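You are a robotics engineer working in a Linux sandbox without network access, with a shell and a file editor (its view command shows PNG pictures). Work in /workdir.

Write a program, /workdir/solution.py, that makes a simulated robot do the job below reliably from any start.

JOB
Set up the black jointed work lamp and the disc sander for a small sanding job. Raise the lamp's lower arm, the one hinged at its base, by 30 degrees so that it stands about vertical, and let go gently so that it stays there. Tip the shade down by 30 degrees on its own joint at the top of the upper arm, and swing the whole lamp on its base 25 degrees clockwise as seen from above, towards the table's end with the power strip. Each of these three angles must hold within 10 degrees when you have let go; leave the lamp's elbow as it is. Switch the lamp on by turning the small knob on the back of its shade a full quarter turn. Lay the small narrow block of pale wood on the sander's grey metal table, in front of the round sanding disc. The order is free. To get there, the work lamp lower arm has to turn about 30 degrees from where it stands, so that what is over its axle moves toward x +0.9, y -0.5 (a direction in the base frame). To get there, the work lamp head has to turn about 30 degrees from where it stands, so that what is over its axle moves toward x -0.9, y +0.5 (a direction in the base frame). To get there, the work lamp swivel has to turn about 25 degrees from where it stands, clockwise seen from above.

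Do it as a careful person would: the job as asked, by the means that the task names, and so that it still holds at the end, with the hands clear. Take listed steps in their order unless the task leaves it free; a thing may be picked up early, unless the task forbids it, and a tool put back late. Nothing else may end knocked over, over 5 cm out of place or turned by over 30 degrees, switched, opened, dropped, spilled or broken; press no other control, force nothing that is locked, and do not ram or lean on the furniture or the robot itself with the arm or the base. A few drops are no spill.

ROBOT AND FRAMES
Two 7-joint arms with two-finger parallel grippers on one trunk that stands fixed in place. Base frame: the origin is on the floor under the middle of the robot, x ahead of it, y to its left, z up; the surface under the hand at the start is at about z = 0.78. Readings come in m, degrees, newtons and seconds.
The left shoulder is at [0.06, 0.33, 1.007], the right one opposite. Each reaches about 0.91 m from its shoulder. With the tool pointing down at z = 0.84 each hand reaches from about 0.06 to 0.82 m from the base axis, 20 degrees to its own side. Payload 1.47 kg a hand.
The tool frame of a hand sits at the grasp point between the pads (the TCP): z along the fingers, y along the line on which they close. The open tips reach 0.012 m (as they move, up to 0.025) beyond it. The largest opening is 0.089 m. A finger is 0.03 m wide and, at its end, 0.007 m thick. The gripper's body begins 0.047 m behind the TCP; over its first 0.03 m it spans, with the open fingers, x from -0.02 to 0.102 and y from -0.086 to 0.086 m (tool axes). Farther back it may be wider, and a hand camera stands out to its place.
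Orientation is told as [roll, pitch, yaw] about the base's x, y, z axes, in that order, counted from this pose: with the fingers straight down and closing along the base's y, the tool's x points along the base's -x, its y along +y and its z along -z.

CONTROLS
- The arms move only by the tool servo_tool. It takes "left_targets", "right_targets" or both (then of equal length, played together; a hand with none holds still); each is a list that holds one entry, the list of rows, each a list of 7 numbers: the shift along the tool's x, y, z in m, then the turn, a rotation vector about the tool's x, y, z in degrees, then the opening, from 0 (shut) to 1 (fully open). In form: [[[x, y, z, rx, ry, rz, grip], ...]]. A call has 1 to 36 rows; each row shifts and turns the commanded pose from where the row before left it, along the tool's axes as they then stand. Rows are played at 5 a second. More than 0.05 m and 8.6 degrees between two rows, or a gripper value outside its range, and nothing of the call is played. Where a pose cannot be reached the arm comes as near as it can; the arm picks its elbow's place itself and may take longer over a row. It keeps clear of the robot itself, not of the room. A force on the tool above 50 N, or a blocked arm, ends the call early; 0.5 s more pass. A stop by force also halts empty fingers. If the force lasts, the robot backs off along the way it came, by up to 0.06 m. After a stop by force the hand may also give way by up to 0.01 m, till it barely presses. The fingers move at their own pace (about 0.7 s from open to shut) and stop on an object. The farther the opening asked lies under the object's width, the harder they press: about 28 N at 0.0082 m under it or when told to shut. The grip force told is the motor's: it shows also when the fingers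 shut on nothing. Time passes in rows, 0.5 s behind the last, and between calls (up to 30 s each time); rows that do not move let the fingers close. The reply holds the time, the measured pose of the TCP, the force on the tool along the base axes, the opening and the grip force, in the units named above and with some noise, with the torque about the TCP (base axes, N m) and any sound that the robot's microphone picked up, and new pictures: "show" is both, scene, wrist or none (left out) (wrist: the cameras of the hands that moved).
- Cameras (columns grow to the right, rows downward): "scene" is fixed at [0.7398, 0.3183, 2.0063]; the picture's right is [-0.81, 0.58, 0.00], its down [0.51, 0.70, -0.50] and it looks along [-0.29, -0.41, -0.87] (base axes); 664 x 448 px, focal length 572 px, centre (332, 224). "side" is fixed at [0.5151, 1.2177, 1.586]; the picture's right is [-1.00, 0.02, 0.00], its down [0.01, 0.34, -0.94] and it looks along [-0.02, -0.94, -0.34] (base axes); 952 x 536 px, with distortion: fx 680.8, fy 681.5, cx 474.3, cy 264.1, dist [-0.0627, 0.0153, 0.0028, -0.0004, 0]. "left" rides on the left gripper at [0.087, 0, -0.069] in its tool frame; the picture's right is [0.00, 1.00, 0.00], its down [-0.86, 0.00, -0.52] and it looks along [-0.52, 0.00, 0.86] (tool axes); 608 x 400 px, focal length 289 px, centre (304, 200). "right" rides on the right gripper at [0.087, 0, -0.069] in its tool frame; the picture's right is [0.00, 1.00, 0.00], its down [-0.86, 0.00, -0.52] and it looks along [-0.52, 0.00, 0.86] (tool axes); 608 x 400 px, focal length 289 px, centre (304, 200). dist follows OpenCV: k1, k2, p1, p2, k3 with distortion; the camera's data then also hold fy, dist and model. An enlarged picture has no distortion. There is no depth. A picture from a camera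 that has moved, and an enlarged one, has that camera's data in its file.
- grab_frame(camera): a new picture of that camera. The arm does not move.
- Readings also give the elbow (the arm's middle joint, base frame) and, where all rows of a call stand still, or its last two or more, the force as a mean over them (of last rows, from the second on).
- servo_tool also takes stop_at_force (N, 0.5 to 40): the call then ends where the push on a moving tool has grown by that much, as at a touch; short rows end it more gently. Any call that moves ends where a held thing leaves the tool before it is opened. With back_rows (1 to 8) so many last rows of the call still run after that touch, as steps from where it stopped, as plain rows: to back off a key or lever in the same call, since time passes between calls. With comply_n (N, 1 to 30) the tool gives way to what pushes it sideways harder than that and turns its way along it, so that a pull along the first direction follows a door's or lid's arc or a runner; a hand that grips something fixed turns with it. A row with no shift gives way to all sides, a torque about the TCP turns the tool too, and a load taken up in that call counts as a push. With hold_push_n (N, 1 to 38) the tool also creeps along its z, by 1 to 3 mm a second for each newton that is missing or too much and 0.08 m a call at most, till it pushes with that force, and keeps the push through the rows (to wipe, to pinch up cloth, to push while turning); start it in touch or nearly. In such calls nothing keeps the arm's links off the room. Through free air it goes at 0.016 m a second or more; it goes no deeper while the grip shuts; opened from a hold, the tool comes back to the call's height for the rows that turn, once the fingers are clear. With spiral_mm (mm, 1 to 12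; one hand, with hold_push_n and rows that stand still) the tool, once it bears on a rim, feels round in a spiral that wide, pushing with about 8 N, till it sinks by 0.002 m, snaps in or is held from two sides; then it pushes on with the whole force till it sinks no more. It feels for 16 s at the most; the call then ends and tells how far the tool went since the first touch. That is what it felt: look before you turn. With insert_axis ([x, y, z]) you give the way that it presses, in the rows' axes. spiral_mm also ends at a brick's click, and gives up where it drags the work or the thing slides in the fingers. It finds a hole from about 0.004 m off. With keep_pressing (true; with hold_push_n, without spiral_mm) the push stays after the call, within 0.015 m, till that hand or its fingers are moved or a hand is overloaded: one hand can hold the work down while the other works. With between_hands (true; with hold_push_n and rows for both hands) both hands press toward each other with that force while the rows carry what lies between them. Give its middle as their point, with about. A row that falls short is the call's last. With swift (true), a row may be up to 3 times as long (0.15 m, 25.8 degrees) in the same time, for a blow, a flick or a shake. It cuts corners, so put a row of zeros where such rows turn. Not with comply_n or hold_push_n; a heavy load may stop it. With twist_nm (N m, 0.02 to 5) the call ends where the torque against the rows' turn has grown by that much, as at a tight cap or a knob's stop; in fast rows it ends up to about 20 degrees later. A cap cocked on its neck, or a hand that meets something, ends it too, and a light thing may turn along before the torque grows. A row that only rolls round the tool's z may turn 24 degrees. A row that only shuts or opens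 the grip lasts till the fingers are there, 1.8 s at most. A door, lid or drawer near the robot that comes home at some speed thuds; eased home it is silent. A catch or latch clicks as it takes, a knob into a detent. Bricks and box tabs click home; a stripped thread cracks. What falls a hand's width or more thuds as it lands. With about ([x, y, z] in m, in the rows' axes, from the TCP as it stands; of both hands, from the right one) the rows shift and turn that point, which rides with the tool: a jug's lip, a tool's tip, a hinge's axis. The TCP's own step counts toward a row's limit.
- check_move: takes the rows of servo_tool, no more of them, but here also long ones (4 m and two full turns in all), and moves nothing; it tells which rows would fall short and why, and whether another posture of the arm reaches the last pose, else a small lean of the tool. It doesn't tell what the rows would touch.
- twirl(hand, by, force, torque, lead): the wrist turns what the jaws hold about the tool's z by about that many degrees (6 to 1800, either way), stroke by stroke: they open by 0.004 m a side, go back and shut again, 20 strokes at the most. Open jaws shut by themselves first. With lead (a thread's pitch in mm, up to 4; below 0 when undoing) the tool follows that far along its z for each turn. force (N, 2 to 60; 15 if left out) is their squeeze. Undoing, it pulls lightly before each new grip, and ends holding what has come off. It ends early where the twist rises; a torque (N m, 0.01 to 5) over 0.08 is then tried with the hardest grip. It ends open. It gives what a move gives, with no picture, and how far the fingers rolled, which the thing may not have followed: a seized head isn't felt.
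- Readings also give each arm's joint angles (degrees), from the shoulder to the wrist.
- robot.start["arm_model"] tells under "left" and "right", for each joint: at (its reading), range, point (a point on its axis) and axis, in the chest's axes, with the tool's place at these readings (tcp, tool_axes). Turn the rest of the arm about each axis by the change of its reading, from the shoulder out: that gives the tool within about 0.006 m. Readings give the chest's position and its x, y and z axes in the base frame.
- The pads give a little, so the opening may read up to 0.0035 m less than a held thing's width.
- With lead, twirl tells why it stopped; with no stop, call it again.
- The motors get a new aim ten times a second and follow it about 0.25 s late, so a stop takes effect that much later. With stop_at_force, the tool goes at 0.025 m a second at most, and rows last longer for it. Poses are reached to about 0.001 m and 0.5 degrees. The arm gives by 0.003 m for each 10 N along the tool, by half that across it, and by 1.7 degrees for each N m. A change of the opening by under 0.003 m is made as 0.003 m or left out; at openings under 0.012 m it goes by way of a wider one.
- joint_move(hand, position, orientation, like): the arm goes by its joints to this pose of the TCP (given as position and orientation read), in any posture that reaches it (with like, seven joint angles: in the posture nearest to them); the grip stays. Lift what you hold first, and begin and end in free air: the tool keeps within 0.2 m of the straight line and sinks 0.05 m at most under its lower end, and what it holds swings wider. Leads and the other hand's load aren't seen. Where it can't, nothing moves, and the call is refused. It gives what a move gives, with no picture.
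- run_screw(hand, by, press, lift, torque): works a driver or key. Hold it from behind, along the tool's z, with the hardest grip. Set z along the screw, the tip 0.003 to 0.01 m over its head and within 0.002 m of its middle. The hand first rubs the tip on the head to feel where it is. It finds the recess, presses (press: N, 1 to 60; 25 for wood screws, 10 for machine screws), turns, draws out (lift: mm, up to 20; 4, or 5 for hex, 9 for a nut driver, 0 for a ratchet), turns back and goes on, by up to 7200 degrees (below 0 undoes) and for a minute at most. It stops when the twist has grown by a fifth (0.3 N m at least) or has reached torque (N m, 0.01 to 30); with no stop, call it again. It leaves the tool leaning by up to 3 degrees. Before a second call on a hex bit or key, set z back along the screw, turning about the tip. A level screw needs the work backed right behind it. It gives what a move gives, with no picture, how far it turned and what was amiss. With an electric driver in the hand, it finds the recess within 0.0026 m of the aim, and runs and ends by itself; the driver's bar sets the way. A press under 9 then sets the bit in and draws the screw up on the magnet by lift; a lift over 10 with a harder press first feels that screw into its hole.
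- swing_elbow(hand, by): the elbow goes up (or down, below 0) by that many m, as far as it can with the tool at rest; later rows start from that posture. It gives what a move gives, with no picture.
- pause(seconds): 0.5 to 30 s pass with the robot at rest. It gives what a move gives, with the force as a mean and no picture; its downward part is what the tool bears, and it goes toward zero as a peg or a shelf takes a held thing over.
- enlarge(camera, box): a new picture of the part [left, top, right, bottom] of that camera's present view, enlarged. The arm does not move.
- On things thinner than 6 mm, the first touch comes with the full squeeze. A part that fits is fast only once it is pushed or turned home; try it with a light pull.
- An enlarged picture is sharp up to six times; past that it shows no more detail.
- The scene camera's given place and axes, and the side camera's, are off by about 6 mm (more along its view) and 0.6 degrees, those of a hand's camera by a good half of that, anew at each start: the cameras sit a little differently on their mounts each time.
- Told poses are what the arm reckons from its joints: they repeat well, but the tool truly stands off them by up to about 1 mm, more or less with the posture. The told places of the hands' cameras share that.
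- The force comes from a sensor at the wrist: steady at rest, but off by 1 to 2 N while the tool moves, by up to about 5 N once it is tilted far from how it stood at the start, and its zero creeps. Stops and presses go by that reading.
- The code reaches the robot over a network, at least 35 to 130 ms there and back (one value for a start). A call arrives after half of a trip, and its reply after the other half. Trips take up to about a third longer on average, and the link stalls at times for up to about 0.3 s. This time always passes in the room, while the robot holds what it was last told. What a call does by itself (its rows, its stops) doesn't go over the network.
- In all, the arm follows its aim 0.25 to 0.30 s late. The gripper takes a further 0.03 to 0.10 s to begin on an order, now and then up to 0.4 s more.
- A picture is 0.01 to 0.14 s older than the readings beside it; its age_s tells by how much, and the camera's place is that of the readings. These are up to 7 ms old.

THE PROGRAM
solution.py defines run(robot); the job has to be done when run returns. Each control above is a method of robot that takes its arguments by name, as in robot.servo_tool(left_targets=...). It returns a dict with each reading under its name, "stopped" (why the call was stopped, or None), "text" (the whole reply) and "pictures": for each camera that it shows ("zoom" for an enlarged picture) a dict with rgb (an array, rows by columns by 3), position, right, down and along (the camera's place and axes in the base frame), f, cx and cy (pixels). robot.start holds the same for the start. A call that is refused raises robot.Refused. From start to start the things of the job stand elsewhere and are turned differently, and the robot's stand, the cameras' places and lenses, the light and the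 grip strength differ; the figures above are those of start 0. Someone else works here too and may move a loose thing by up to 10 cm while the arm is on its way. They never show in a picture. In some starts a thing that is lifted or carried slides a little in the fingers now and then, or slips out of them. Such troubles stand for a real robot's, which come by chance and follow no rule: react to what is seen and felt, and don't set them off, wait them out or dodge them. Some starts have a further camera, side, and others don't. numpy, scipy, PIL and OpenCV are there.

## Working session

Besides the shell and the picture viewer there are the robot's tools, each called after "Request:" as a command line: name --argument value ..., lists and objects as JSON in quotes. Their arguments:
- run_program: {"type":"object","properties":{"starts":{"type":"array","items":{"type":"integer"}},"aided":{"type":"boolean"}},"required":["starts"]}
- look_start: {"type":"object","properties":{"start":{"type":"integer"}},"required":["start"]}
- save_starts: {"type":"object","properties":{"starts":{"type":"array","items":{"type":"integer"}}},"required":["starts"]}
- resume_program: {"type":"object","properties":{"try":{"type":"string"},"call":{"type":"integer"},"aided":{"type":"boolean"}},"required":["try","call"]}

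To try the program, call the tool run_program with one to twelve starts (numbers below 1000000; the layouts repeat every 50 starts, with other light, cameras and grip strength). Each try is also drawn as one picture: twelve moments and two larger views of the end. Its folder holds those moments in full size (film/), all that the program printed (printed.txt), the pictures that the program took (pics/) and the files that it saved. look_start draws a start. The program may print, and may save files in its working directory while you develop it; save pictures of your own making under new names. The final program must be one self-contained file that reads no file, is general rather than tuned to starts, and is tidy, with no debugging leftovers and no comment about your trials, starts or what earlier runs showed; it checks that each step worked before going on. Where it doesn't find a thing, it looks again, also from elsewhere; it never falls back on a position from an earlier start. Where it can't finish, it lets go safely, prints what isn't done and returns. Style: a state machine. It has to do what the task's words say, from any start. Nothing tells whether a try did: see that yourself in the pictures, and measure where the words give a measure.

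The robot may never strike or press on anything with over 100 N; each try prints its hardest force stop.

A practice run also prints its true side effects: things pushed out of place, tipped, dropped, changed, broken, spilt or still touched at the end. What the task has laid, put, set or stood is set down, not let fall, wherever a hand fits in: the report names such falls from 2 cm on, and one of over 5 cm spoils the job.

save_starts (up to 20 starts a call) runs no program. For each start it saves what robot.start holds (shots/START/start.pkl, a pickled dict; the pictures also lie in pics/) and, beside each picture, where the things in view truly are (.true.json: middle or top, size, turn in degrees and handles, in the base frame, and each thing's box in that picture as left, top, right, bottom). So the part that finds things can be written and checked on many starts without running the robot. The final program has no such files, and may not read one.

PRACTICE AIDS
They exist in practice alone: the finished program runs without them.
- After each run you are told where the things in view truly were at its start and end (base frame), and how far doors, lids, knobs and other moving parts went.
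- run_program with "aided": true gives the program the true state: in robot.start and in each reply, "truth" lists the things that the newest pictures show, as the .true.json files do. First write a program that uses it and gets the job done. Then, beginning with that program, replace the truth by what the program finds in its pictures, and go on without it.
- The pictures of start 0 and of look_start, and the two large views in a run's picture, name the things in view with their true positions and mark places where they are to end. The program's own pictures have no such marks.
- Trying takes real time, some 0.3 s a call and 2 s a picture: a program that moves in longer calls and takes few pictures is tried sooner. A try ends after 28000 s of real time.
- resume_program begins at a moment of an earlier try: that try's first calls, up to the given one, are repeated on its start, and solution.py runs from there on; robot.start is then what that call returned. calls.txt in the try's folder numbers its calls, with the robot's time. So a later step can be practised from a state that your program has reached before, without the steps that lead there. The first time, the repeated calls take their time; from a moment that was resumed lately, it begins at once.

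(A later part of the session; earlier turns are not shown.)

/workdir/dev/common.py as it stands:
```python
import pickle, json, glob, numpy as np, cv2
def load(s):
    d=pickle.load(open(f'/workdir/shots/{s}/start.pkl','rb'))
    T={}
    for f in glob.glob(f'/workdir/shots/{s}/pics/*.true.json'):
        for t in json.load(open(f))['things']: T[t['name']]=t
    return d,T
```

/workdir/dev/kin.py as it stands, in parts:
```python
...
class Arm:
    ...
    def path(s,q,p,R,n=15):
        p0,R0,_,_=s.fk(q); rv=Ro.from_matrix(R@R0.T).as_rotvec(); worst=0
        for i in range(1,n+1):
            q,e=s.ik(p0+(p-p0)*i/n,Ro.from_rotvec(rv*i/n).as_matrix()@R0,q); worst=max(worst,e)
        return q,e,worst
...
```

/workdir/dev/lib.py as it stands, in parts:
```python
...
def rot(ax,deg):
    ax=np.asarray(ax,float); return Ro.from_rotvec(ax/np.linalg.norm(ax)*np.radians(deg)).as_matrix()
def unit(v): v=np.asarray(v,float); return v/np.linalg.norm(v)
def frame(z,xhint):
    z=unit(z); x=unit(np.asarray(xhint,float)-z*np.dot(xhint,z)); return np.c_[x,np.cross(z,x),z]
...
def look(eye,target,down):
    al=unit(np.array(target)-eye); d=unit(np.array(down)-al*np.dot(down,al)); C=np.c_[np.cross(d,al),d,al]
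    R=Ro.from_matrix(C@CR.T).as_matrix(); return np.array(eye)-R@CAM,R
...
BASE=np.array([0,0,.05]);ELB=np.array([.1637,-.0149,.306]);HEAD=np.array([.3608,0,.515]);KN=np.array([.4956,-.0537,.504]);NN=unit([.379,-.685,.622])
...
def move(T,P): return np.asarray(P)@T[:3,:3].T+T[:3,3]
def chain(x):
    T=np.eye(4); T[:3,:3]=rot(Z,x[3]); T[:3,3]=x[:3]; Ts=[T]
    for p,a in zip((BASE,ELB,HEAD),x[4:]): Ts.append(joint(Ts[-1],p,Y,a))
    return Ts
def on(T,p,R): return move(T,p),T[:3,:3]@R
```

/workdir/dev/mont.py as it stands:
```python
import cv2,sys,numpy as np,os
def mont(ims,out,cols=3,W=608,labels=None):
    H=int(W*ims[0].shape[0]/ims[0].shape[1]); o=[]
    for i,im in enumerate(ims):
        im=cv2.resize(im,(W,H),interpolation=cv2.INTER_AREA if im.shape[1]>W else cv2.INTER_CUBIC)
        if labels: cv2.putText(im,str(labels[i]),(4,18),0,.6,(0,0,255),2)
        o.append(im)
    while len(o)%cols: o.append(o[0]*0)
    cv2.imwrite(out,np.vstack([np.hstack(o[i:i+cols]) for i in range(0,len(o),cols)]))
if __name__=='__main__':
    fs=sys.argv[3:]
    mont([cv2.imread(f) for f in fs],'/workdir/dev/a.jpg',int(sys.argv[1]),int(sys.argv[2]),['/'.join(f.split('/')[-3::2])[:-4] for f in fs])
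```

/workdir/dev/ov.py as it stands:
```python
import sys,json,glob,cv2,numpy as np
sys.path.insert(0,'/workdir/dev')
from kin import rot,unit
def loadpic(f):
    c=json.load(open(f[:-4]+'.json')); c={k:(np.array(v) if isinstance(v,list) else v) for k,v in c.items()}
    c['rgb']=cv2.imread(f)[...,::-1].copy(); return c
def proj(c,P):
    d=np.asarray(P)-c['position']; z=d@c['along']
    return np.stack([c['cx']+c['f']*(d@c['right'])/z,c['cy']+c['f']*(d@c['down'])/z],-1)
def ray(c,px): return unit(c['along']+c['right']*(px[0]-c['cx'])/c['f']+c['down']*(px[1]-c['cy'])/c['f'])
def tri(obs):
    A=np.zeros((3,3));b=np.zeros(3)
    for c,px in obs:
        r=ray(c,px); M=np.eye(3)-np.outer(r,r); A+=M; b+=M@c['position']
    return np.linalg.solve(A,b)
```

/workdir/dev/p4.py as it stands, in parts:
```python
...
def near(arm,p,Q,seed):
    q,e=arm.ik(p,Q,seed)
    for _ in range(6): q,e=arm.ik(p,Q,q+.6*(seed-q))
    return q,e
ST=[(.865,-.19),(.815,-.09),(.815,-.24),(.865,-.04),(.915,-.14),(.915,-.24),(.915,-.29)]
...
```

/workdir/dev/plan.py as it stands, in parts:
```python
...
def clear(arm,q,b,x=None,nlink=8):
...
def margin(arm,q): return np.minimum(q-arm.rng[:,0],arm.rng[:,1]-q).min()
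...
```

```bash
cd /workdir/dev; cat > p6.py <<'E'
from p4 import *
ST2=ST+[(.915,-.04)]
C0=KN-NN*.151
# left: knob then push
for lo in (-12,):
 for az,el,roll in [(0,25,0),(0,25,45),(0,25,-45),(20,30,0),(20,30,45),(20,40,45),(20,30,80)]:
  o=[]
  for b in ST2:
    x=[*b,.78,148.6,0,0,0]; T=chain(x)[3]; F=frame(-NN,np.cross(Z,NN))
    q=AL.q0
    for h,r in((.10,0),(.07,-90),(.03,-90),(.03,15),(.03,-20),(.11,-20)): q,e,w=AL.path(q,*on(T,KN+NN*h,F@rot(Z,r)),5)
    qk=q
    x=[*b,.78,123.6,lo,0,0]; Ts=chain(x); R=Ts[0][:3,:3]
    e=R@rot(Z,az)@rot(Y,-el)@X; Q=frame(-e,Z)@rot(Z,roll)
    ee=Ts[3][:3,:3].T@unit(move(Ts[3],C0)-move(Ts[1],ELB)); ee[1]=0; tip=C0+unit(ee)*.1
    q,e1,w=AL.path(q,move(Ts[3],tip)+e*.09,Q,8); q0=q; m=margin(AL,q); c=clear(AL,q,b,x,5); E=w
    for h in (0,15,32):
        x[6]=h; q,e1,w=AL.path(q,move(chain(x)[3],tip)+e*.025,Q,3); m=min(m,margin(AL,q)); c=min(c,clear(AL,q,b,x,5)); E=max(E,w)
    o.append((c,m,E,q0,q,Q))
  print(lo,az,el,roll,o[0][5][:,0],o[0][3].round().astype(int),o[0][4].round().astype(int),'|'.join('%d %d %d'%(x[0]*1000,x[1],x[2]*1000) for x in o))
# right: look poses
seedg=np.array([25,52,-40,98,-35,-82,14.])
G=frame(rot(d,-15)@-Y,d)@rot(Y,-3); g=BASE+d*.22-G[:,2]*.005
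def jpath(q0,q1,b,x):
    c=1; ps=[]
    for t in np.linspace(0,1,15):
        q=q0+(q1-q0)*t; c=min(c,clear(AR,q,b,x)); ps.append(AR.fk(q)[0]); 
    ps=np.array(ps); u=unit(ps[-1]-ps[0]); dev=np.linalg.norm(np.cross(ps-ps[0],u),axis=1).max()
    return '%d/%d/%d'%(c*1000,dev*1000,1000*(min(ps[0,2],ps[-1,2])-ps[:,2].min()))
for eye,tg,seed in [([-.42,-.30,.68],[-.2,.1,.33],[10,-20,-30,70,-30,30,10]),([-.42,-.30,.68],[-.2,.1,.33],[0,-30,-10,60,-60,0,30]),([-.38,-.33,.62],[-.2,.1,.3],[0,-10,-30,80,-30,-20,10])]:
  print(eye)
  for b in ST:
    B=np.array([*b,.78]); x=[*B,148.6,0,0,0]
    p,Q=look(B+eye,B+tg,-Z); q,e=near(AR,p,Q,np.array(seed,float))
    pg,Qg=on(chain(x)[1],g,G); qg,e2=near(AR,pg-Qg[:,2]*.06,Qg,seedg)
    print('  ',b,q.round().astype(int),round(e,3),AR.fk(q)[2][[3,5]].ravel(),jpath(AR.q0,q,b,x),jpath(q,qg,b,x))
E
time python3 p6.py 2>/dev/null
```

```text
-12 0 25 0 [ 0.234 -0.352  0.906] [ 76 -38 -49  99   8  51 -40] [ 90 -33 -62 113  14  29 -49] 166 68 0|166 60 0|166 60 0|166 68 0|166 73 0|166 61 0|166 50 0|166 78 0
-12 0 25 45 [-0.424 -0.64   0.641] [ 85 -46 -50  99  -7  51 -76] [ 97 -42 -64 113  -6  28 -79] 152 68 0|152 59 0|152 59 0|152 57 0|152 67 0|152 58 0|152 49 0|152 62 0
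-12 0 25 -45 [0.754 0.142 0.641] [ 65 -32 -46  99  21  54  -4] [ 79 -24 -56 111  33  33 -16] 182 69 0|182 61 0|182 61 0|182 72 0|182 77 0|182 64 0|182 48 0|182 77 0
-12 20 30 0 [ 0.402 -0.297  0.866] [ 53 -32 -29 105  -1  45 -16] [ 61 -21 -36 117   6  21 -21] 156 63 0|156 53 0|156 58 0|156 62 0|156 71 0|156 76 0|156 80 0|156 73 0
-12 20 30 45 [-0.135 -0.779  0.612] [ 66 -37 -35 105 -14  46 -52] [ 74 -26 -47 117 -10  21 -54] 137 63 0|137 54 0|137 58 0|137 63 0|137 71 0|137 75 0|137 68 0|137 73 0
-12 20 40 45 [-0.054 -0.839  0.542] [ 75 -28 -41  87 -14  64 -52] [ 80 -22 -51 106 -11  38 -53] 150 74 0|150 64 0|150 69 0|150 73 0|150 76 0|150 58 0|150 34 0|150 76 0
-12 20 30 80 [-0.515 -0.844  0.15 ] [ 76 -41 -38 104 -25  49 -80] [ 84 -31 -54 116 -25  24 -79] 145 64 0|145 55 0|145 59 0|145 62 0|145 72 0|145 68 0|145 54 0|145 49 0
[-0.42, -0.3, 0.68]
   (0.865, -0.19) [ 77 -76 -49  99  -5  64 -45] 0.0 [ 0.038 -0.607  1.113  0.305 -0.633  1.34 ] 193/38/0 53/278/0
   (0.815, -0.09) [ 71 -78 -41 119  -5  51 -37] 0.0 [ 0.004 -0.605  1.105  0.262 -0.537  1.333] 266/41/0 53/210/0
   (0.815, -0.24) [ 72 -79 -47  96  -4  73 -45] 0.0 [ 0.01  -0.608  1.1    0.255 -0.683  1.34 ] 132/34/0 41/286/0
   (0.865, -0.04) [ 79 -72 -45 118  -7  42 -37] 0.0 [ 0.046 -0.599  1.133  0.312 -0.487  1.333] 316/43/0 53/213/0
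   (0.915, -0.14) [ 84 -72 -52  99  -6  56 -45] 0.0 [ 0.074 -0.601  1.13   0.355 -0.583  1.34 ] 255/41/0 53/288/0
   (0.915, -0.24) [ 87 -72 -55  81  -6  72 -49] 0.0 [ 0.087 -0.601  1.127  0.352 -0.68   1.344] 181/48/0 53/360/0
   (0.915, -0.29) [ 91 -71 -57  68  -7  81 -51] 0.0 [ 0.107 -0.596  1.131  0.351 -0.729  1.346] 148/57/0 51/419/0
[-0.42, -0.3, 0.68]
   (0.865, -0.19) [ 88 -86 -42  98 -23  67 -33] 0.0 [ 0.083 -0.621  1.067  0.316 -0.64   1.33 ] 193/33/0 53/323/0
   (0.815, -0.09) [ 83 -88 -38 118 -25  54 -23] 0.0 [ 0.057 -0.623  1.06   0.275 -0.546  1.324] 266/31/0 53/240/0
   (0.815, -0.24) [ 83 -89 -38  95 -21  76 -33] 0.0 [ 0.058 -0.624  1.055  0.266 -0.69   1.33 ] 132/36/0 41/331/0
   (0.865, -0.04) [ 89 -81 -43 117 -27  46 -23] 0.0 [ 0.092 -0.614  1.089  0.325 -0.496  1.324] 323/29/0 53/244/0
   (0.915, -0.14) [ 94 -82 -46  98 -25  60 -33] 0.0 [ 0.116 -0.612  1.084  0.366 -0.59   1.33 ] 258/30/0 53/331/0
   (0.915, -0.24) [ 95 -81 -45  81 -23  75 -39] 0.0 [ 0.122 -0.61   1.088  0.36  -0.686  1.335] 181/52/0 51/409/0
   (0.915, -0.29) [ 98 -79 -45  68 -23  84 -43] 0.0 [ 0.135 -0.603  1.099  0.357 -0.734  1.337] 148/67/0 34/466/0
[-0.38, -0.33, 0.62]
   (0.865, -0.19) [ 85 -83 -55  95  -8  69 -52] 0.0 [ 0.076 -0.62   1.072  0.358 -0.668  1.276] 193/36/0 53/321/0
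   (0.815, -0.09) [ 79 -87 -50 119 -10  54 -44] 0.0 [ 0.042 -0.623  1.054  0.315 -0.571  1.269] 266/24/0 53/234/0
   (0.815, -0.24) [ 79 -85 -53  92  -6  77 -52] 0.0 [ 0.045 -0.622  1.064  0.309 -0.718  1.276] 132/35/0 41/317/0
   (0.865, -0.04) [ 87 -83 -53 117 -13  46 -43] 0.0 [ 0.089 -0.618  1.075  0.365 -0.521  1.268] 324/23/0 53/252/0
   (0.915, -0.14) [ 92 -80 -57  95 -10  61 -52] 0.0 [ 0.115 -0.612  1.084  0.408 -0.618  1.276] 258/40/0 53/345/0
   (0.915, -0.24) [ 95 -78 -59  74  -8  78 -56] 0.0 [ 0.13  -0.606  1.093  0.405 -0.716  1.281] 181/60/0 53/429/0
   (0.915, -0.29) [100 -76 -61  57  -8  89 -58] 0.0 [ 0.155 -0.595  1.104  0.404 -0.766  1.283] 148/77/0 43/503/0
real	0m6.658s
user	0m6.587s
sys	0m0.072s
```

```bash
cd /workdir; ls; ls dev runs shots | head -100; wc -l dev/*.py; cat dev/lib.py
```

```text
dev
pics
runs
shots
solution.py
start0
dev:
a.jpg
common.py
crop.py
e1.py
e2.py
e3.py
e4.py
fit0.py
kin.py
lib.py
m_left0.jpg
m_left1.jpg
m_right0.jpg
m_right1.jpg
m_scene0.jpg
m_scene1.jpg
mont.py
ov.py
p1.py
p2.py
p3.py
p4.py
p5.py
p6.py
plan.py
shape.json
shape.py

runs:
002_start0
003_start0
004_start0
004_start1
005_start0
006_start0

shots:
0
1
10
11
12
13
14
15
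16
17
18
19
2
3
4
5
6
7
8
9
    7 dev/common.py
   11 dev/crop.py
   23 dev/e1.py
   13 dev/e2.py
   40 dev/e3.py
   12 dev/e4.py
   83 dev/fit0.py
   41 dev/kin.py
   57 dev/lib.py
   12 dev/mont.py
   15 dev/ov.py
   22 dev/p1.py
   24 dev/p2.py
   19 dev/p3.py
   28 dev/p4.py
   12 dev/p5.py
   36 dev/p6.py
   27 dev/plan.py
   66 dev/shape.py
  548 total
import numpy as np, pickle, json
from scipy.spatial.transform import Rotation as Ro
np.set_printoptions(precision=4,suppress=True,linewidth=170)
R0=np.diag([-1.,1,-1])
def rot(ax,deg):
    ax=np.asarray(ax,float); return Ro.from_rotvec(ax/np.linalg.norm(ax)*np.radians(deg)).as_matrix()
def unit(v): v=np.asarray(v,float); return v/np.linalg.norm(v)
def frame(z,xhint):
    z=unit(z); x=unit(np.asarray(xhint,float)-z*np.dot(xhint,z)); return np.c_[x,np.cross(z,x),z]
Z=np.array([0,0,1.])
CAM=np.array([.087,0,-.069]); CR=np.array([[0,1,0],[-.856,0,-.517],[-.517,0,.856]]).T
def look(eye,target,down):
    al=unit(np.array(target)-eye); d=unit(np.array(down)-al*np.dot(down,al)); C=np.c_[np.cross(d,al),d,al]
    R=Ro.from_matrix(C@CR.T).as_matrix(); return np.array(eye)-R@CAM,R
class Hand:
    def __init__(s,robot,name):
        s.r=robot; s.n=name; s.grip=1.0; s.take(robot.start); s.shots=[]
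    def take(s,r):
        s.last=r
        s.p=np.array(r[s.n+'_position']); s.R=Ro.from_euler('xyz',r[s.n+'_orientation'],degrees=True).as_matrix()@R0
        s.F=np.array(r[s.n+'_ft_force']); s.T=np.array(r[s.n+'_wrist_torque']); s.q=np.array(r[s.n+'_joint angles'])
    def follow(s,poses,grip=None,step=.035,turn=7.5,**kw):
        if grip is not None: s.grip=grip
        rows=[]; p,R=s.p,s.R
        for P,Q in poses:
            rv=Ro.from_matrix(R.T@Q).as_rotvec(degrees=True); d=np.array(P)-p
            n=max(1,int(np.ceil(max(np.linalg.norm(d)/step,np.linalg.norm(rv)/turn))))
            for i in range(n):
                rows.append([float(v) for v in np.r_[R.T@d/n,rv/n,s.grip]]); R=R@Ro.from_rotvec(rv/n,degrees=True).as_matrix()
            p=np.array(P)
        for i in range(0,len(rows),36):
            r=s.r.servo_tool(**{s.n+'_targets':[rows[i:i+36]]},**kw); s.take(r)
            if r['stopped']: break
        s.err=(np.linalg.norm(s.p-p),np.degrees(Ro.from_matrix(R.T@s.R).magnitude()))
        return r
    def go(s,p,R=None,**kw): return s.follow([(p,s.R if R is None else R)],**kw)
    def still(s,grip=None,n=3,**kw):
        if grip is not None: s.grip=grip
        r=s.r.servo_tool(**{s.n+'_targets':[[[0,0,0,0,0,0,s.grip]]*n]},**kw); s.take(r); return r
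    def say(s,tag=''):
        r=s.last; t={x['name']:x for x in r.get('truth',[])}
        ang=[t.get('work lamp '+n,{}).get('now') for n in ('swivel','lower arm','upper arm','head','switch')]
        print(tag,s.n,'t',r['t'],'p',s.p,'err %.4f %.1f'%getattr(s,'err',(0,0)),'F',s.F,'T',s.T,'open',r[s.n+'_opening'],r[s.n+'_grasp_force'],'q',s.q.round().astype(int),'lamp',ang,r['stopped'] or '',[ (k,v) for k,v in r.items() if 'sound' in k or 'hear' in k])
def truth(robot):
    r=robot.grab_frame(camera='scene'); T={x['name']:x for x in r['truth']}
    print('   TRUE',[T.get('work lamp '+n,{}).get('now') for n in ('swivel','lower arm','upper arm','head','switch')])
    return T
X,Y=np.eye(3)[:2]
BASE=np.array([0,0,.05]);ELB=np.array([.1637,-.0149,.306]);HEAD=np.array([.3608,0,.515]);KN=np.array([.4956,-.0537,.504]);NN=unit([.379,-.685,.622])
def joint(T,pivot,axis,deg):
    R=rot(axis,deg); M=np.eye(4); M[:3,:3]=R; M[:3,3]=pivot-R@pivot; return T@M
def move(T,P): return np.asarray(P)@T[:3,:3].T+T[:3,3]
def chain(x):
    T=np.eye(4); T[:3,:3]=rot(Z,x[3]); T[:3,3]=x[:3]; Ts=[T]
    for p,a in zip((BASE,ELB,HEAD),x[4:]): Ts.append(joint(Ts[-1],p,Y,a))
    return Ts
def on(T,p,R): return move(T,p),T[:3,:3]@R
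```

```bash
cd /workdir; cat dev/fit0.py; cat dev/shape.py; cat dev/shape.json
```

```text
import cv2, numpy as np
from scipy.spatial.transform import Rotation
X,Y,Z=np.eye(3)
def unit(v):
    v=np.asarray(v,float); return v/np.linalg.norm(v,axis=-1,keepdims=True)
def rot(axis,deg): return Rotation.from_rotvec(unit(axis)*np.radians(deg)).as_matrix()
def frame(z,x):
    z=unit(z); x=unit(np.asarray(x,float)-z*np.dot(x,z)); return np.column_stack([x,np.cross(z,x),z])
def lathe(origin,axis,profile,n=32):
    ax=frame(axis,X if abs(unit(axis)[0])<.9 else Y); a=np.linspace(0,2*np.pi,n,endpoint=False)
    return np.vstack([origin+np.column_stack([r*np.cos(a),r*np.sin(a),np.full(n,h)])@ax.T for h,r in profile])
def joint(T,pivot,axis,deg):
    R=rot(axis,deg); M=np.eye(4); M[:3,:3]=R; M[:3,3]=pivot-R@pivot; return T@M
def move(T,P): return np.asarray(P)@T[:3,:3].T+T[:3,3]
class View:
    def __init__(s,pic,name):
        s.name=name; rgb=pic['rgb']; s.f=pic['f']; s.c=np.array([pic['cx'],pic['cy']])
        if pic.get('dist') is not None:
            K=np.array([[s.f,0,s.c[0]],[0,pic['fy'],s.c[1]],[0,0,1]]); K2=K.copy(); K2[1,1]=s.f
            rgb=cv2.undistort(rgb,K,np.array(pic['dist'],float),None,K2)
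        s.c=s.c-.5
        s.rgb=rgb; s.p0=np.array(pic['position'],float)
        s.A0=Rotation.from_matrix(np.column_stack([pic['right'],pic['down'],pic['along']])).as_matrix()
        s.set(np.zeros(6))
        im=cv2.GaussianBlur(rgb.astype(np.float32),(0,0),.6)+12
        lg=np.log(im); s.feat=np.dstack([np.log(im.mean(2)),lg[...,0]-lg[...,2]])
        h,w=rgb.shape[:2]; s.free=np.zeros((h,w),np.uint8); s.free[3:-3,3:-3]=1
        if name in('left','right') and s.f<400:
            P=np.array([(152,243),(186,243),(203,300),(178,400),(10,400),(35,358),(90,345)])
            cv2.fillPoly(s.free,[P,P*[-1,1]+[608,0]],0)
    def set(s,e): s.p=s.p0+s.A0@e[:3]; s.A=s.A0@Rotation.from_rotvec(e[3:],degrees=True).as_matrix()
    def project(s,P):
        d=(P-s.p)@s.A; z=np.maximum(d[...,2],.02); return s.c+s.f*d[...,:2]/z[...,None],z
    def sees(s,px):
        h,w=s.free.shape; x=np.clip(px[...,0],0,w-1).astype(int); y=np.clip(px[...,1],0,h-1).astype(int); return s.free[y,x]>0
    def sample(s,px):
        px=px.astype(np.float32); return cv2.remap(s.feat,px[...,0],px[...,1],cv2.INTER_LINEAR,borderMode=cv2.BORDER_REPLICATE)
class Model:
    def __init__(s,items):
        s.items=[]; V=[];B=[];n=0
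        for body,kind,pts,r in items:
            pts=np.asarray(pts,float); s.items.append((kind,np.arange(n,n+len(pts)),r)); V.append(pts); B+=[body]*len(pts); n+=len(pts)
        s.V=np.vstack(V); s.B=np.array(B)
    def place(s,Ts):
        T=np.array(Ts)[s.B]; return np.einsum('nij,nj->ni',T[:,:3,:3],s.V)+T[:,:3,3]
def marks(model,V,view,gap=5):
    px,z=view.project(V); out=[]; hulls=[]
    for k,(kind,idx,r) in enumerate(model.items):
        if z[idx].min()<.04: continue
        if kind=='solid':
            h=idx[cv2.convexHull(px[idx].astype(np.float32),returnPoints=False)[:,0]]; h=np.r_[h,h[0]]; hulls.append((k,px[h]))
        else: h=idx
        seg=np.diff(px[h],axis=0); L=np.linalg.norm(seg,axis=1)+1e-9; S=np.r_[0,np.cumsum(L)]
        n=int(np.clip(S[-1]/gap,2,70)); at=(np.arange(n)+.5)*S[-1]/n; e=np.searchsorted(S,at)-1; t=(at-S[e])/L[e]
        i,j=h[e],h[e+1]; t=t*z[i]/(t*z[i]+(1-t)*z[j])
        out.append(np.column_stack([i,j,t,seg[e,1]/L[e],-seg[e,0]/L[e],np.full(n,r),np.full(n,k)]))
    M=np.vstack(out); i,j,t=M[:,0].astype(int),M[:,1].astype(int),M[:,2:3]
    q,zz=view.project(V[i]*(1-t)+V[j]*t); ok=view.sees(q)
    for k,poly in hulls:
        seg=np.diff(poly,axis=0); nr=np.column_stack([seg[:,1],-seg[:,0]])/(np.linalg.norm(seg,axis=1)[:,None]+1e-9)
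        ok&=((q@nr.T-(poly[:-1]*nr).sum(1)).max(1)>1.5)|(M[:,6]==k)
    return dict(i=i[ok],j=j[ok],t=t[ok],n=M[ok,3:5],r=M[ok,5],k=M[ok,6].astype(int),px=q[ok],z=zz[ok])
def response(view,m,offs):
    n=m['n'][:,None]; tg=n[...,::-1]*[1,-1]; base=m['px'][:,None]+n*offs[...,None]
    def at(d): 
        p=base+n*np.reshape(d,(-1,1,1)); return (view.sample(p-1.5*tg)+view.sample(p+1.5*tg))/2
    w=m['r']*view.f/m['z']; bar=w>0
    a=np.maximum(w-1,0); b=w+1.2
    o1,i1,i2,o2=at(np.where(bar,b,1)),at(np.where(bar,a,-1)),at(-a),at(-b)
    d=o1-i1
    edge=np.hypot(np.where(d[...,0]>0,1,.6)*d[...,0],1.5*d[...,1])
    ridge=np.maximum(np.minimum(d[...,0],(o2-i2)[...,0]),0)
    return np.where(bar[:,None],ridge,edge)
def targets(view,m,sig):
    s=np.maximum(sig*view.f/m['z'],1.0)[:,None]; offs=s*np.linspace(-2.5,2.5,41)
    R=response(view,m,offs)
    peak=np.zeros_like(R); peak[:,1:-1]=R[:,1:-1]*((R[:,1:-1]>=R[:,:-2])&(R[:,1:-1]>R[:,2:]))
    W=(peak**2/(peak**2+.15**2))**2*(1+peak)*np.exp(-.5*(offs/s)**2); tot=W.sum(1)
    return (W*offs).sum(1)/(tot+1e-9),tot/(tot+.3)*W.max(1)/(tot+1e-9)
def draw(view,m,S=2,off=None):
    im=cv2.resize(view.rgb[...,::-1],None,fx=S,fy=S,interpolation=cv2.INTER_CUBIC)
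    for p in m['px']: cv2.circle(im,tuple(np.round(((p+.5)*S-.5)*8).astype(int)),10,(0,0,255),-1,cv2.LINE_AA,3)
    return im
import sys; sys.path.insert(0,'/workdir/dev')
from fit0 import *
from ov import loadpic
from common import load
import glob,json
np.set_printoptions(precision=4,suppress=True,linewidth=150)
BASE=np.array([0,0,.05]);ELB=np.array([.1637,-.0149,.306]);HEAD=np.array([.3608,0,.515]);KN=np.array([.4956,-.0537,.504])
S0=dict(l0=.009,l1=.012,lv0=0,lv1=0,lo0=0,lo1=0,u0=.011,u1=.011,uv0=0,uv1=0,uo0=0,uo1=0,er=.019,ea=-.012,eb=.012,hr=.019,ha=-.012,hb=.012,
 nu=.381,nz=.62,ku=0,kv=0,kz=0,cr=.031,cr2=.032,c0=.006,c1=.05,R=.096,H=.142,D=.098,rd=.028,**{f'd{i}':0 for i in range(8)},pr=.0125,bx=.025,by=.025,bz=.024,byaw=31.4,bu=0,bv=0)
def build(S):
    it=[]
    def bars(body,a,b,p):
        d=unit(np.cross(Y,b-a))
        for sg in(-1,1): it.append((body,'bar',[a+d*(sg*S[p+'0']+S[p+'o0'])+Y*S[p+'v0'],b+d*(sg*S[p+'1']+S[p+'o1'])+Y*S[p+'v1']],.0035))
    bars(1,BASE,ELB,'l'); bars(2,ELB,HEAD,'u')
    it.append((1,'solid',lathe(ELB,Y,[(S['ea'],S['er']),(S['eb'],S['er'])],16),0))
    it.append((2,'solid',lathe(HEAD,Y,[(S['ha'],S['hr']),(S['hb'],S['hr'])],16),0))
    n=np.array([S['nu'],-np.sqrt(1-S['nu']**2-S['nz']**2),S['nz']]); K=KN+[S['ku'],S['kv'],S['kz']]
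    it.append((3,'solid',lathe(K,-n,[(0,.008),(S['c0'],S['cr']),(S['c1'],S['cr2'])]),0))
    hs=np.array([0,.015,.03,.045,.06,.072,.082,.09])
    it.append((3,'solid',lathe(K,-n,[(S['H']-h,S['R']*np.sqrt(1-(h/S['D'])**2)+S[f'd{i}']) for i,h in enumerate(hs)],40),0))
    it.append((3,'solid',lathe(K,n,[(0,.0065),(.016,.0065)],12),0))
    it.append((3,'bar',[HEAD,K-n*S['rd']],.0065))
    it.append((0,'solid',lathe(np.zeros(3),Z,[(.024,S['pr']),(.05,S['pr'])],12),0))
    it.append((0,'solid',np.array([[a*S['bx']+S['bu'],b*S['by']+S['bv'],c] for a in(-1,1) for b in(-1,1) for c in(0,S['bz'])])@rot(Z,S['byaw']).T,0))
    return Model(it)
def chain(x):
    T=np.eye(4); T[:3,:3]=rot(Z,x[3]); T[:3,3]=x[:3]; Ts=[T]
    for p,a in zip((BASE,ELB,HEAD),x[4:]): Ts.append(joint(Ts[-1],p,Y,a))
    return Ts
views=[]
for f in sorted(glob.glob('/workdir/runs/003_start0/pics/*.png')):
    nm=f[:-4].split('_')[-1]
    if '019' in f or '000_left' in f: continue
    views.append((View(loadpic(f),nm),nm+'0',[.865,-.19,.78,148.6,0,0,0]))
for f in sorted(glob.glob('/workdir/runs/002_start0/pics/*zoom.png'))[:4]:
    c=loadpic(f); nm='scene' if c['position'][2]>2 else 'side'
    views.append((View(c,nm),nm+'0',[.865,-.19,.78,148.6,0,0,0]))
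cams=sorted({v[1] for v in views}); E={c:np.zeros(6) for c in cams}
S=dict(S0); keys=[k for k in S if k not in('ku','kv','kz')]
sc=np.array([5 if k=='byaw' else .02 if k in('nu','nz') else .001 if k[0]=='d' else .005 for k in keys])
for sig in [.006]*3+[.004]*4+[.002]*5+[.001]*8:
    model=build(S); dm=[build({**S,k:S[k]+s*.02}) for k,s in zip(keys,sc)]
    N=len(keys)+6*len(cams); H=np.zeros((N,N)); g=np.zeros(N); res=[]
    for v,c,x in views:
        v.set(E[c]); Ts=chain(x); V=model.place(Ts); m=marks(model,V,v); off,w=targets(v,m,sig)
        def pix(V): return (v.project(V[m['i']]*(1-m['t'])+V[m['j']]*m['t'])[0]*m['n']).sum(1)
        p0=pix(V); J=np.zeros((len(p0),N))
        for a,d in enumerate(dm): J[:,a]=(pix(d.place(Ts))-p0)/.02
        es=np.array([.003]*3+[.35]*3)
        for a in range(6):
            v.set(E[c]+np.eye(6)[a]*es*.02); J[:,len(keys)+6*cams.index(c)+a]=(pix(V)-p0)/.02
        v.set(E[c])
        w=w/np.maximum(1,.001*v.f/m['z'])**2
        H+=J.T@(J*w[:,None]); g+=J.T@(w*off); res.append(np.sqrt((w*off**2).sum()/w.sum()))
    cur=np.r_[[(S[k]-S0[k])/s for k,s in zip(keys,sc)],np.concatenate([E[c]/es for c in cams])]
    d=np.linalg.solve(H+np.eye(N),g-cur)
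    for a,k in enumerate(keys): S[k]+=d[a]*sc[a]
    for a,c in enumerate(cams): E[c]=E[c]+d[len(keys)+6*a:][:6]*es
print({k:round(float(v),4) for k,v in S.items()}); print(E); print(np.array(res))
json.dump(S,open('/workdir/dev/shape.json','w'))
from mont import mont
ims=[]
for k in (4,8,11,12,14,16):
    v,c,x=views[k]; v.set(E[c]); ims.append(draw(v,marks(model,model.place(chain(x)),v)))
mont(ims,'/workdir/dev/a.jpg',3,640)
{"l0": 0.012217282232988942, "l1": 0.01203883226622609, "lv0": -0.002837818052719091, "lv1": -0.0005340065463162555, "lo0": 0.0003187082237509924, "lo1": 0.00022856609143603957, "u0": 0.011863739783341806, "u1": 0.012026166803951254, "uv0": -1.8024516669679265e-05, "uv1": 0.0020627494222225816, "uo0": 0.00017658476679667499, "uo1": -0.0008134842013775457, "er": 0.016482855946041937, "ea": -0.010391338861406627, "eb": 0.011800172538503455, "hr": 0.016299512521675323, "ha": -0.011000561293783184, "hb": 0.011796702446593369, "nu": 0.3788143387702299, "nz": 0.6219556413396167, "ku": 0, "kv": 0, "kz": 0, "cr": 0.030051739587497735, "cr2": 0.03329690202684573, "c0": 0.008936538681345738, "c1": 0.05374381349705119, "R": 0.0979537917274274, "H": 0.15078441904030432, "D": 0.101065318971362, "rd": 0.03247185611147297, "d0": 0.0010138003702176547, "d1": -0.0004686906574752021, "d2": -0.0003159702331957798, "d3": -7.030591333701953e-05, "d4": -0.00029640842470062266, "d5": -1.884061901312826e-05, "d6": 0.0002078039584819269, "d7": 5.1910208021698557e-05, "pr": 0.01632070132241691, "bx": 0.025520235265532293, "by": 0.024385222017613725, "bz": 0.02336792430802115, "byaw": 31.42448394848239, "bu": -0.0003729970909781976, "bv": 0.0003721490692036117}
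```

```bash
cd /workdir; cat dev/kin.py dev/plan.py dev/p4.py dev/e4.py dev/common.py dev/ov.py dev/mont.py dev/crop.py
```

```text
import numpy as np
from scipy.spatial.transform import Rotation as Ro
from scipy.optimize import least_squares
def rot(ax,deg):
    ax=np.asarray(ax,float); return Ro.from_rotvec(ax/np.linalg.norm(ax)*np.radians(deg)).as_matrix()
def unit(v): v=np.asarray(v,float); return v/np.linalg.norm(v)
class Arm:
    def __init__(s,start,hand):
        m=start['arm_model'][hand]; c=np.array(start['chest position'])
        s.q0=np.array(m['at']); s.rng=np.array(m['range']); s.P=np.array(m['point'])+c; s.A=np.array([unit(a) for a in m['axis']])
        s.tcp=np.array(m['tcp'])+c; s.R=np.array(m['tool_axes']).T
    def fk(s,q):
        R=np.eye(3); t=np.zeros(3); P=[];A=[]
        for i in range(7):
            p=R@s.P[i]+t; a=R@s.A[i]; P.append(p);A.append(a)
            r=rot(a,q[i]-s.q0[i]); R=r@R; t=r@(t-p)+p
        return R@s.tcp+t,R@s.R,np.array(P),np.array(A)
    def ik(s,p,R,q,it=100):
        q=np.array(q,float)
        for k in range(it):
            pp,RR,P,A=s.fk(q)
            e=np.r_[p-pp,0.3*Ro.from_matrix(R@RR.T).as_rotvec()]
            if np.linalg.norm(e)<2e-4: break
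            J=np.vstack([np.cross(A,pp-P).T,0.3*A.T])
            free=np.ones(7,bool)
            for _ in range(3):
                Jf=J*free
                dq=np.degrees(Jf.T@np.linalg.solve(Jf@Jf.T+2e-4*np.eye(6),e))
                bad=((q>=s.rng[:,1]-1e-6)&(dq>0))|((q<=s.rng[:,0]+1e-6)&(dq<0))
                if not bad.any(): break
                free&=~bad
            dq*=min(1,8/np.abs(dq).max())
            q=np.clip(q+dq,s.rng[:,0],s.rng[:,1])
        return q,np.linalg.norm(e)
    def path(s,q,p,R,n=15):
        p0,R0,_,_=s.fk(q); rv=Ro.from_matrix(R@R0.T).as_rotvec(); worst=0
        for i in range(1,n+1):
            q,e=s.ik(p0+(p-p0)*i/n,Ro.from_rotvec(rv*i/n).as_matrix()@R0,q); worst=max(worst,e)
        return q,e,worst
def frame(z,xhint):
    z=unit(z); x=unit(np.asarray(xhint,float)-z*np.dot(xhint,z)); return np.c_[x,np.cross(z,x),z]
import sys; sys.path.insert(0,'/workdir/dev')
from common import *
from lib import *
np.set_printoptions(precision=3,suppress=True,linewidth=170)
def rod(a,th):
    K=np.array([[0,-a[2],a[1]],[a[2],0,-a[0]],[-a[1],a[0],0]]); return np.eye(3)+np.sin(th)*K+(1-np.cos(th))*K@K
import kin
kin.rot=lambda a,d: rod(a,np.radians(d))
from kin import Arm
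d0,_=load(0); AL,AR=Arm(d0,'left'),Arm(d0,'right')
BOX=np.array([[.496,.605,-.114,-.036,.935],[.52,.585,-.03,.045,1.115],[.585,.63,-.05,.03,1.075],[.475,.52,-.015,0,1.055],[.44,.53,-.1,-.045,.865],[.5,.52,.06,.26,1.01],[.55,.73,.09,.23,1.0],[.376,.492,.055,.24,.875],[.3,1,-.9,.6,.83]])
def links(arm,q):
    p,R,P,A=arm.fk(q); sh,el,wr=P[1],P[3],P[5]
    k=wr+A[4]*((el-wr)@A[4])
    seg=[(sh,P[2],.065),(P[2],el,.065),(el,k,.06),(k,wr,.055),(wr,p-R[:,2]*.247,.05),(p-R[:,2]*.28,p-R[:,2]*.09,.045),(p+R@[.08,0,-.08],p+R@[.085,0,-.07],.025),(p+R@[0,-.06,-.07],p+R@[0,.06,-.07],.025)]
    pts=np.vstack([np.linspace(a,b,7) for a,b,r in seg]); rs=np.repeat([s[2] for s in seg],7); return pts,rs
def clear(arm,q,b,x=None,nlink=8):
    pts,rs=links(arm,q); o=pts-[b[0]-.865,b[1]+.19,0]
    dx=np.maximum(np.maximum(BOX[:,0]-o[:,:1],o[:,:1]-BOX[:,1]),0); dy=np.maximum(np.maximum(BOX[:,2]-o[:,1:2],o[:,1:2]-BOX[:,3]),0); dz=np.maximum(o[:,2:]-BOX[:,4],0)
    c=(np.sqrt(dx**2+dy**2+dz**2).min(1)-rs).min()
    if x is not None:
        Ts=chain(x); dome=move(Ts[3],KN-NN*.15); cap=move(Ts[3],KN-NN*.02)
        m=nlink*7
        c=min(c,(np.linalg.norm(pts-dome,axis=1)-.1-rs)[:m].min(),(np.linalg.norm(pts-cap,axis=1)-.04-rs)[:m].min())
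    return c
def margin(arm,q): return np.minimum(q-arm.rng[:,0],arm.rng[:,1]-q).min()
STANDS=[(.865,-.19),(.815,-.09),(.815,-.24),(.865,-.04),(.915,-.14),(.915,-.29)]
from plan import *
import sys
BOX[-1,4]=.7
d=unit(ELB-BASE)
def near(arm,p,Q,seed):
    q,e=arm.ik(p,Q,seed)
    for _ in range(6): q,e=arm.ik(p,Q,q+.6*(seed-q))
    return q,e
ST=[(.865,-.19),(.815,-.09),(.815,-.24),(.865,-.04),(.915,-.14),(.915,-.24),(.915,-.29)]
def run(b,seed,s,delta,pitch,cam,traj):
    G=frame(rot(d,delta)@-Y,d*cam)@rot(Y,-pitch*cam); g=BASE+d*s-G[:,2]*.005
    xs=[[*b,.78,148.6+s,l,0,0] for s,l in traj]
    p,Q=on(chain(xs[0])[1],g,G); q,e=near(AR,p-Q[:,2]*.07,Q,np.array(seed,float)); q0=q
    c=clear(AR,q,b,xs[0]); m=margin(AR,q); E=e; ez=AR.fk(q)[2][3][2]
    for x in xs:
        q,e,w=AR.path(q,*on(chain(x)[1],g,G),3); c=min(c,clear(AR,q,b,x)); m=min(m,margin(AR,q)); E=max(E,w); ez=min(ez,AR.fk(q)[2][3][2])
    return c,m,E,q0,q,ez
def show(seed,s,delta,pitch,cam,traj):
    o=[run(b,seed,s,delta,pitch,cam,traj) for b in ST]
    print(s,delta,pitch,o[0][3].round().astype(int),o[0][4].round().astype(int),'ez %.2f'%min(x[5] for x in o),'|'.join('%d %d %d'%(x[0]*1000,x[1],x[2]*1000) for x in o))
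if __name__=='__main__':
  for seed in ([40,50,-60,110,-30,-60,-145],[30,50,-45,100,-30,-50,-150]):
    print('both',seed)
    for delta in (-5,-12):
      for pitch in (12,22): show(seed,.24,delta,pitch,-1,[(0,0),(-12,0),(-25,0),(-25,-15),(-25,-31)])
    print('raise')
    for delta in (-12,-20,-26):
      for pitch in (12,22): show(seed,.24,delta,pitch,-1,[(-25,0),(-25,-15),(-25,-31)])
def run(robot):
    R=Hand(robot,'right'); R.grip=0
    b=[.865,-.19,.78]
    def C(sw=0,lo=0,he=0): return chain([*b,148.6+sw,lo,0,he])
    d=unit(ELB-BASE); g=BASE+d*.2
    G=frame(rot(d,-15)@-Y,d)
    r=R.go(*on(C(-25)[1],g,G),step=.01,turn=2); R.say()
    print({k:v for k,v in r.items() if k not in('text','truth','pictures') and not k.startswith(('left_','right_','chest'))}, r['right_elbow'])
    r=robot.check_move(right_targets=[[[0,.02,0,0,0,0,0]]]); print(r['text'])
    r=robot.check_move(right_targets=[[[0,-.02,0,0,0,0,0]]]); print(r['text'])
    r=robot.check_move(right_targets=[[[0,0,0,8,0,0,0]]]); print(r['text'])
    r=robot.check_move(right_targets=[[[0,0,0,-8,0,0,0]]]); print(r['text'])
import pickle, json, glob, numpy as np, cv2
def load(s):
    d=pickle.load(open(f'/workdir/shots/{s}/start.pkl','rb'))
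    T={}
    for f in glob.glob(f'/workdir/shots/{s}/pics/*.true.json'):
        for t in json.load(open(f))['things']: T[t['name']]=t
    return d,T
import sys,json,glob,cv2,numpy as np
sys.path.insert(0,'/workdir/dev')
from kin import rot,unit
def loadpic(f):
    c=json.load(open(f[:-4]+'.json')); c={k:(np.array(v) if isinstance(v,list) else v) for k,v in c.items()}
    c['rgb']=cv2.imread(f)[...,::-1].copy(); return c
def proj(c,P):
    d=np.asarray(P)-c['position']; z=d@c['along']
    return np.stack([c['cx']+c['f']*(d@c['right'])/z,c['cy']+c['f']*(d@c['down'])/z],-1)
def ray(c,px): return unit(c['along']+c['right']*(px[0]-c['cx'])/c['f']+c['down']*(px[1]-c['cy'])/c['f'])
def tri(obs):
    A=np.zeros((3,3));b=np.zeros(3)
    for c,px in obs:
        r=ray(c,px); M=np.eye(3)-np.outer(r,r); A+=M; b+=M@c['position']
    return np.linalg.solve(A,b)
import cv2,sys,numpy as np,os
def mont(ims,out,cols=3,W=608,labels=None):
    H=int(W*ims[0].shape[0]/ims[0].shape[1]); o=[]
    for i,im in enumerate(ims):
        im=cv2.resize(im,(W,H),interpolation=cv2.INTER_AREA if im.shape[1]>W else cv2.INTER_CUBIC)
        if labels: cv2.putText(im,str(labels[i]),(4,18),0,.6,(0,0,255),2)
        o.append(im)
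    while len(o)%cols: o.append(o[0]*0)
    cv2.imwrite(out,np.vstack([np.hstack(o[i:i+cols]) for i in range(0,len(o),cols)]))
if __name__=='__main__':
    fs=sys.argv[3:]
    mont([cv2.imread(f) for f in fs],'/workdir/dev/a.jpg',int(sys.argv[1]),int(sys.argv[2]),['/'.join(f.split('/')[-3::2])[:-4] for f in fs])
import cv2,numpy as np
def crop(f,box,S=3,step=20,gamma=.75,im=None):
    im=cv2.imread(f) if im is None else im; x0,y0,x1,y1=box
    im=cv2.resize(im[y0:y1,x0:x1],None,fx=S,fy=S,interpolation=cv2.INTER_CUBIC); im=(255*(im/255.)**gamma).astype(np.uint8)
    for x in range(-(-x0//step)*step,x1,step):
        cv2.putText(im,str(x),(int((x-x0)*S)-10,10),0,.35,(0,0,255),1)
        for y in range(-(-y0//step)*step,y1,step): cv2.circle(im,(int((x-x0)*S),int((y-y0)*S)),1,(0,0,255),-1)
    for y in range(-(-y0//step)*step,y1,step): cv2.putText(im,str(y),(0,int((y-y0)*S)+4),0,.35,(0,0,255),1)
    return im
def side(ims,out='/workdir/dev/a.jpg'):
    H=max(i.shape[0] for i in ims); cv2.imwrite(out,np.hstack([np.pad(i,((0,H-i.shape[0]),(0,4),(0,0))) for i in ims]),[1,92])
```

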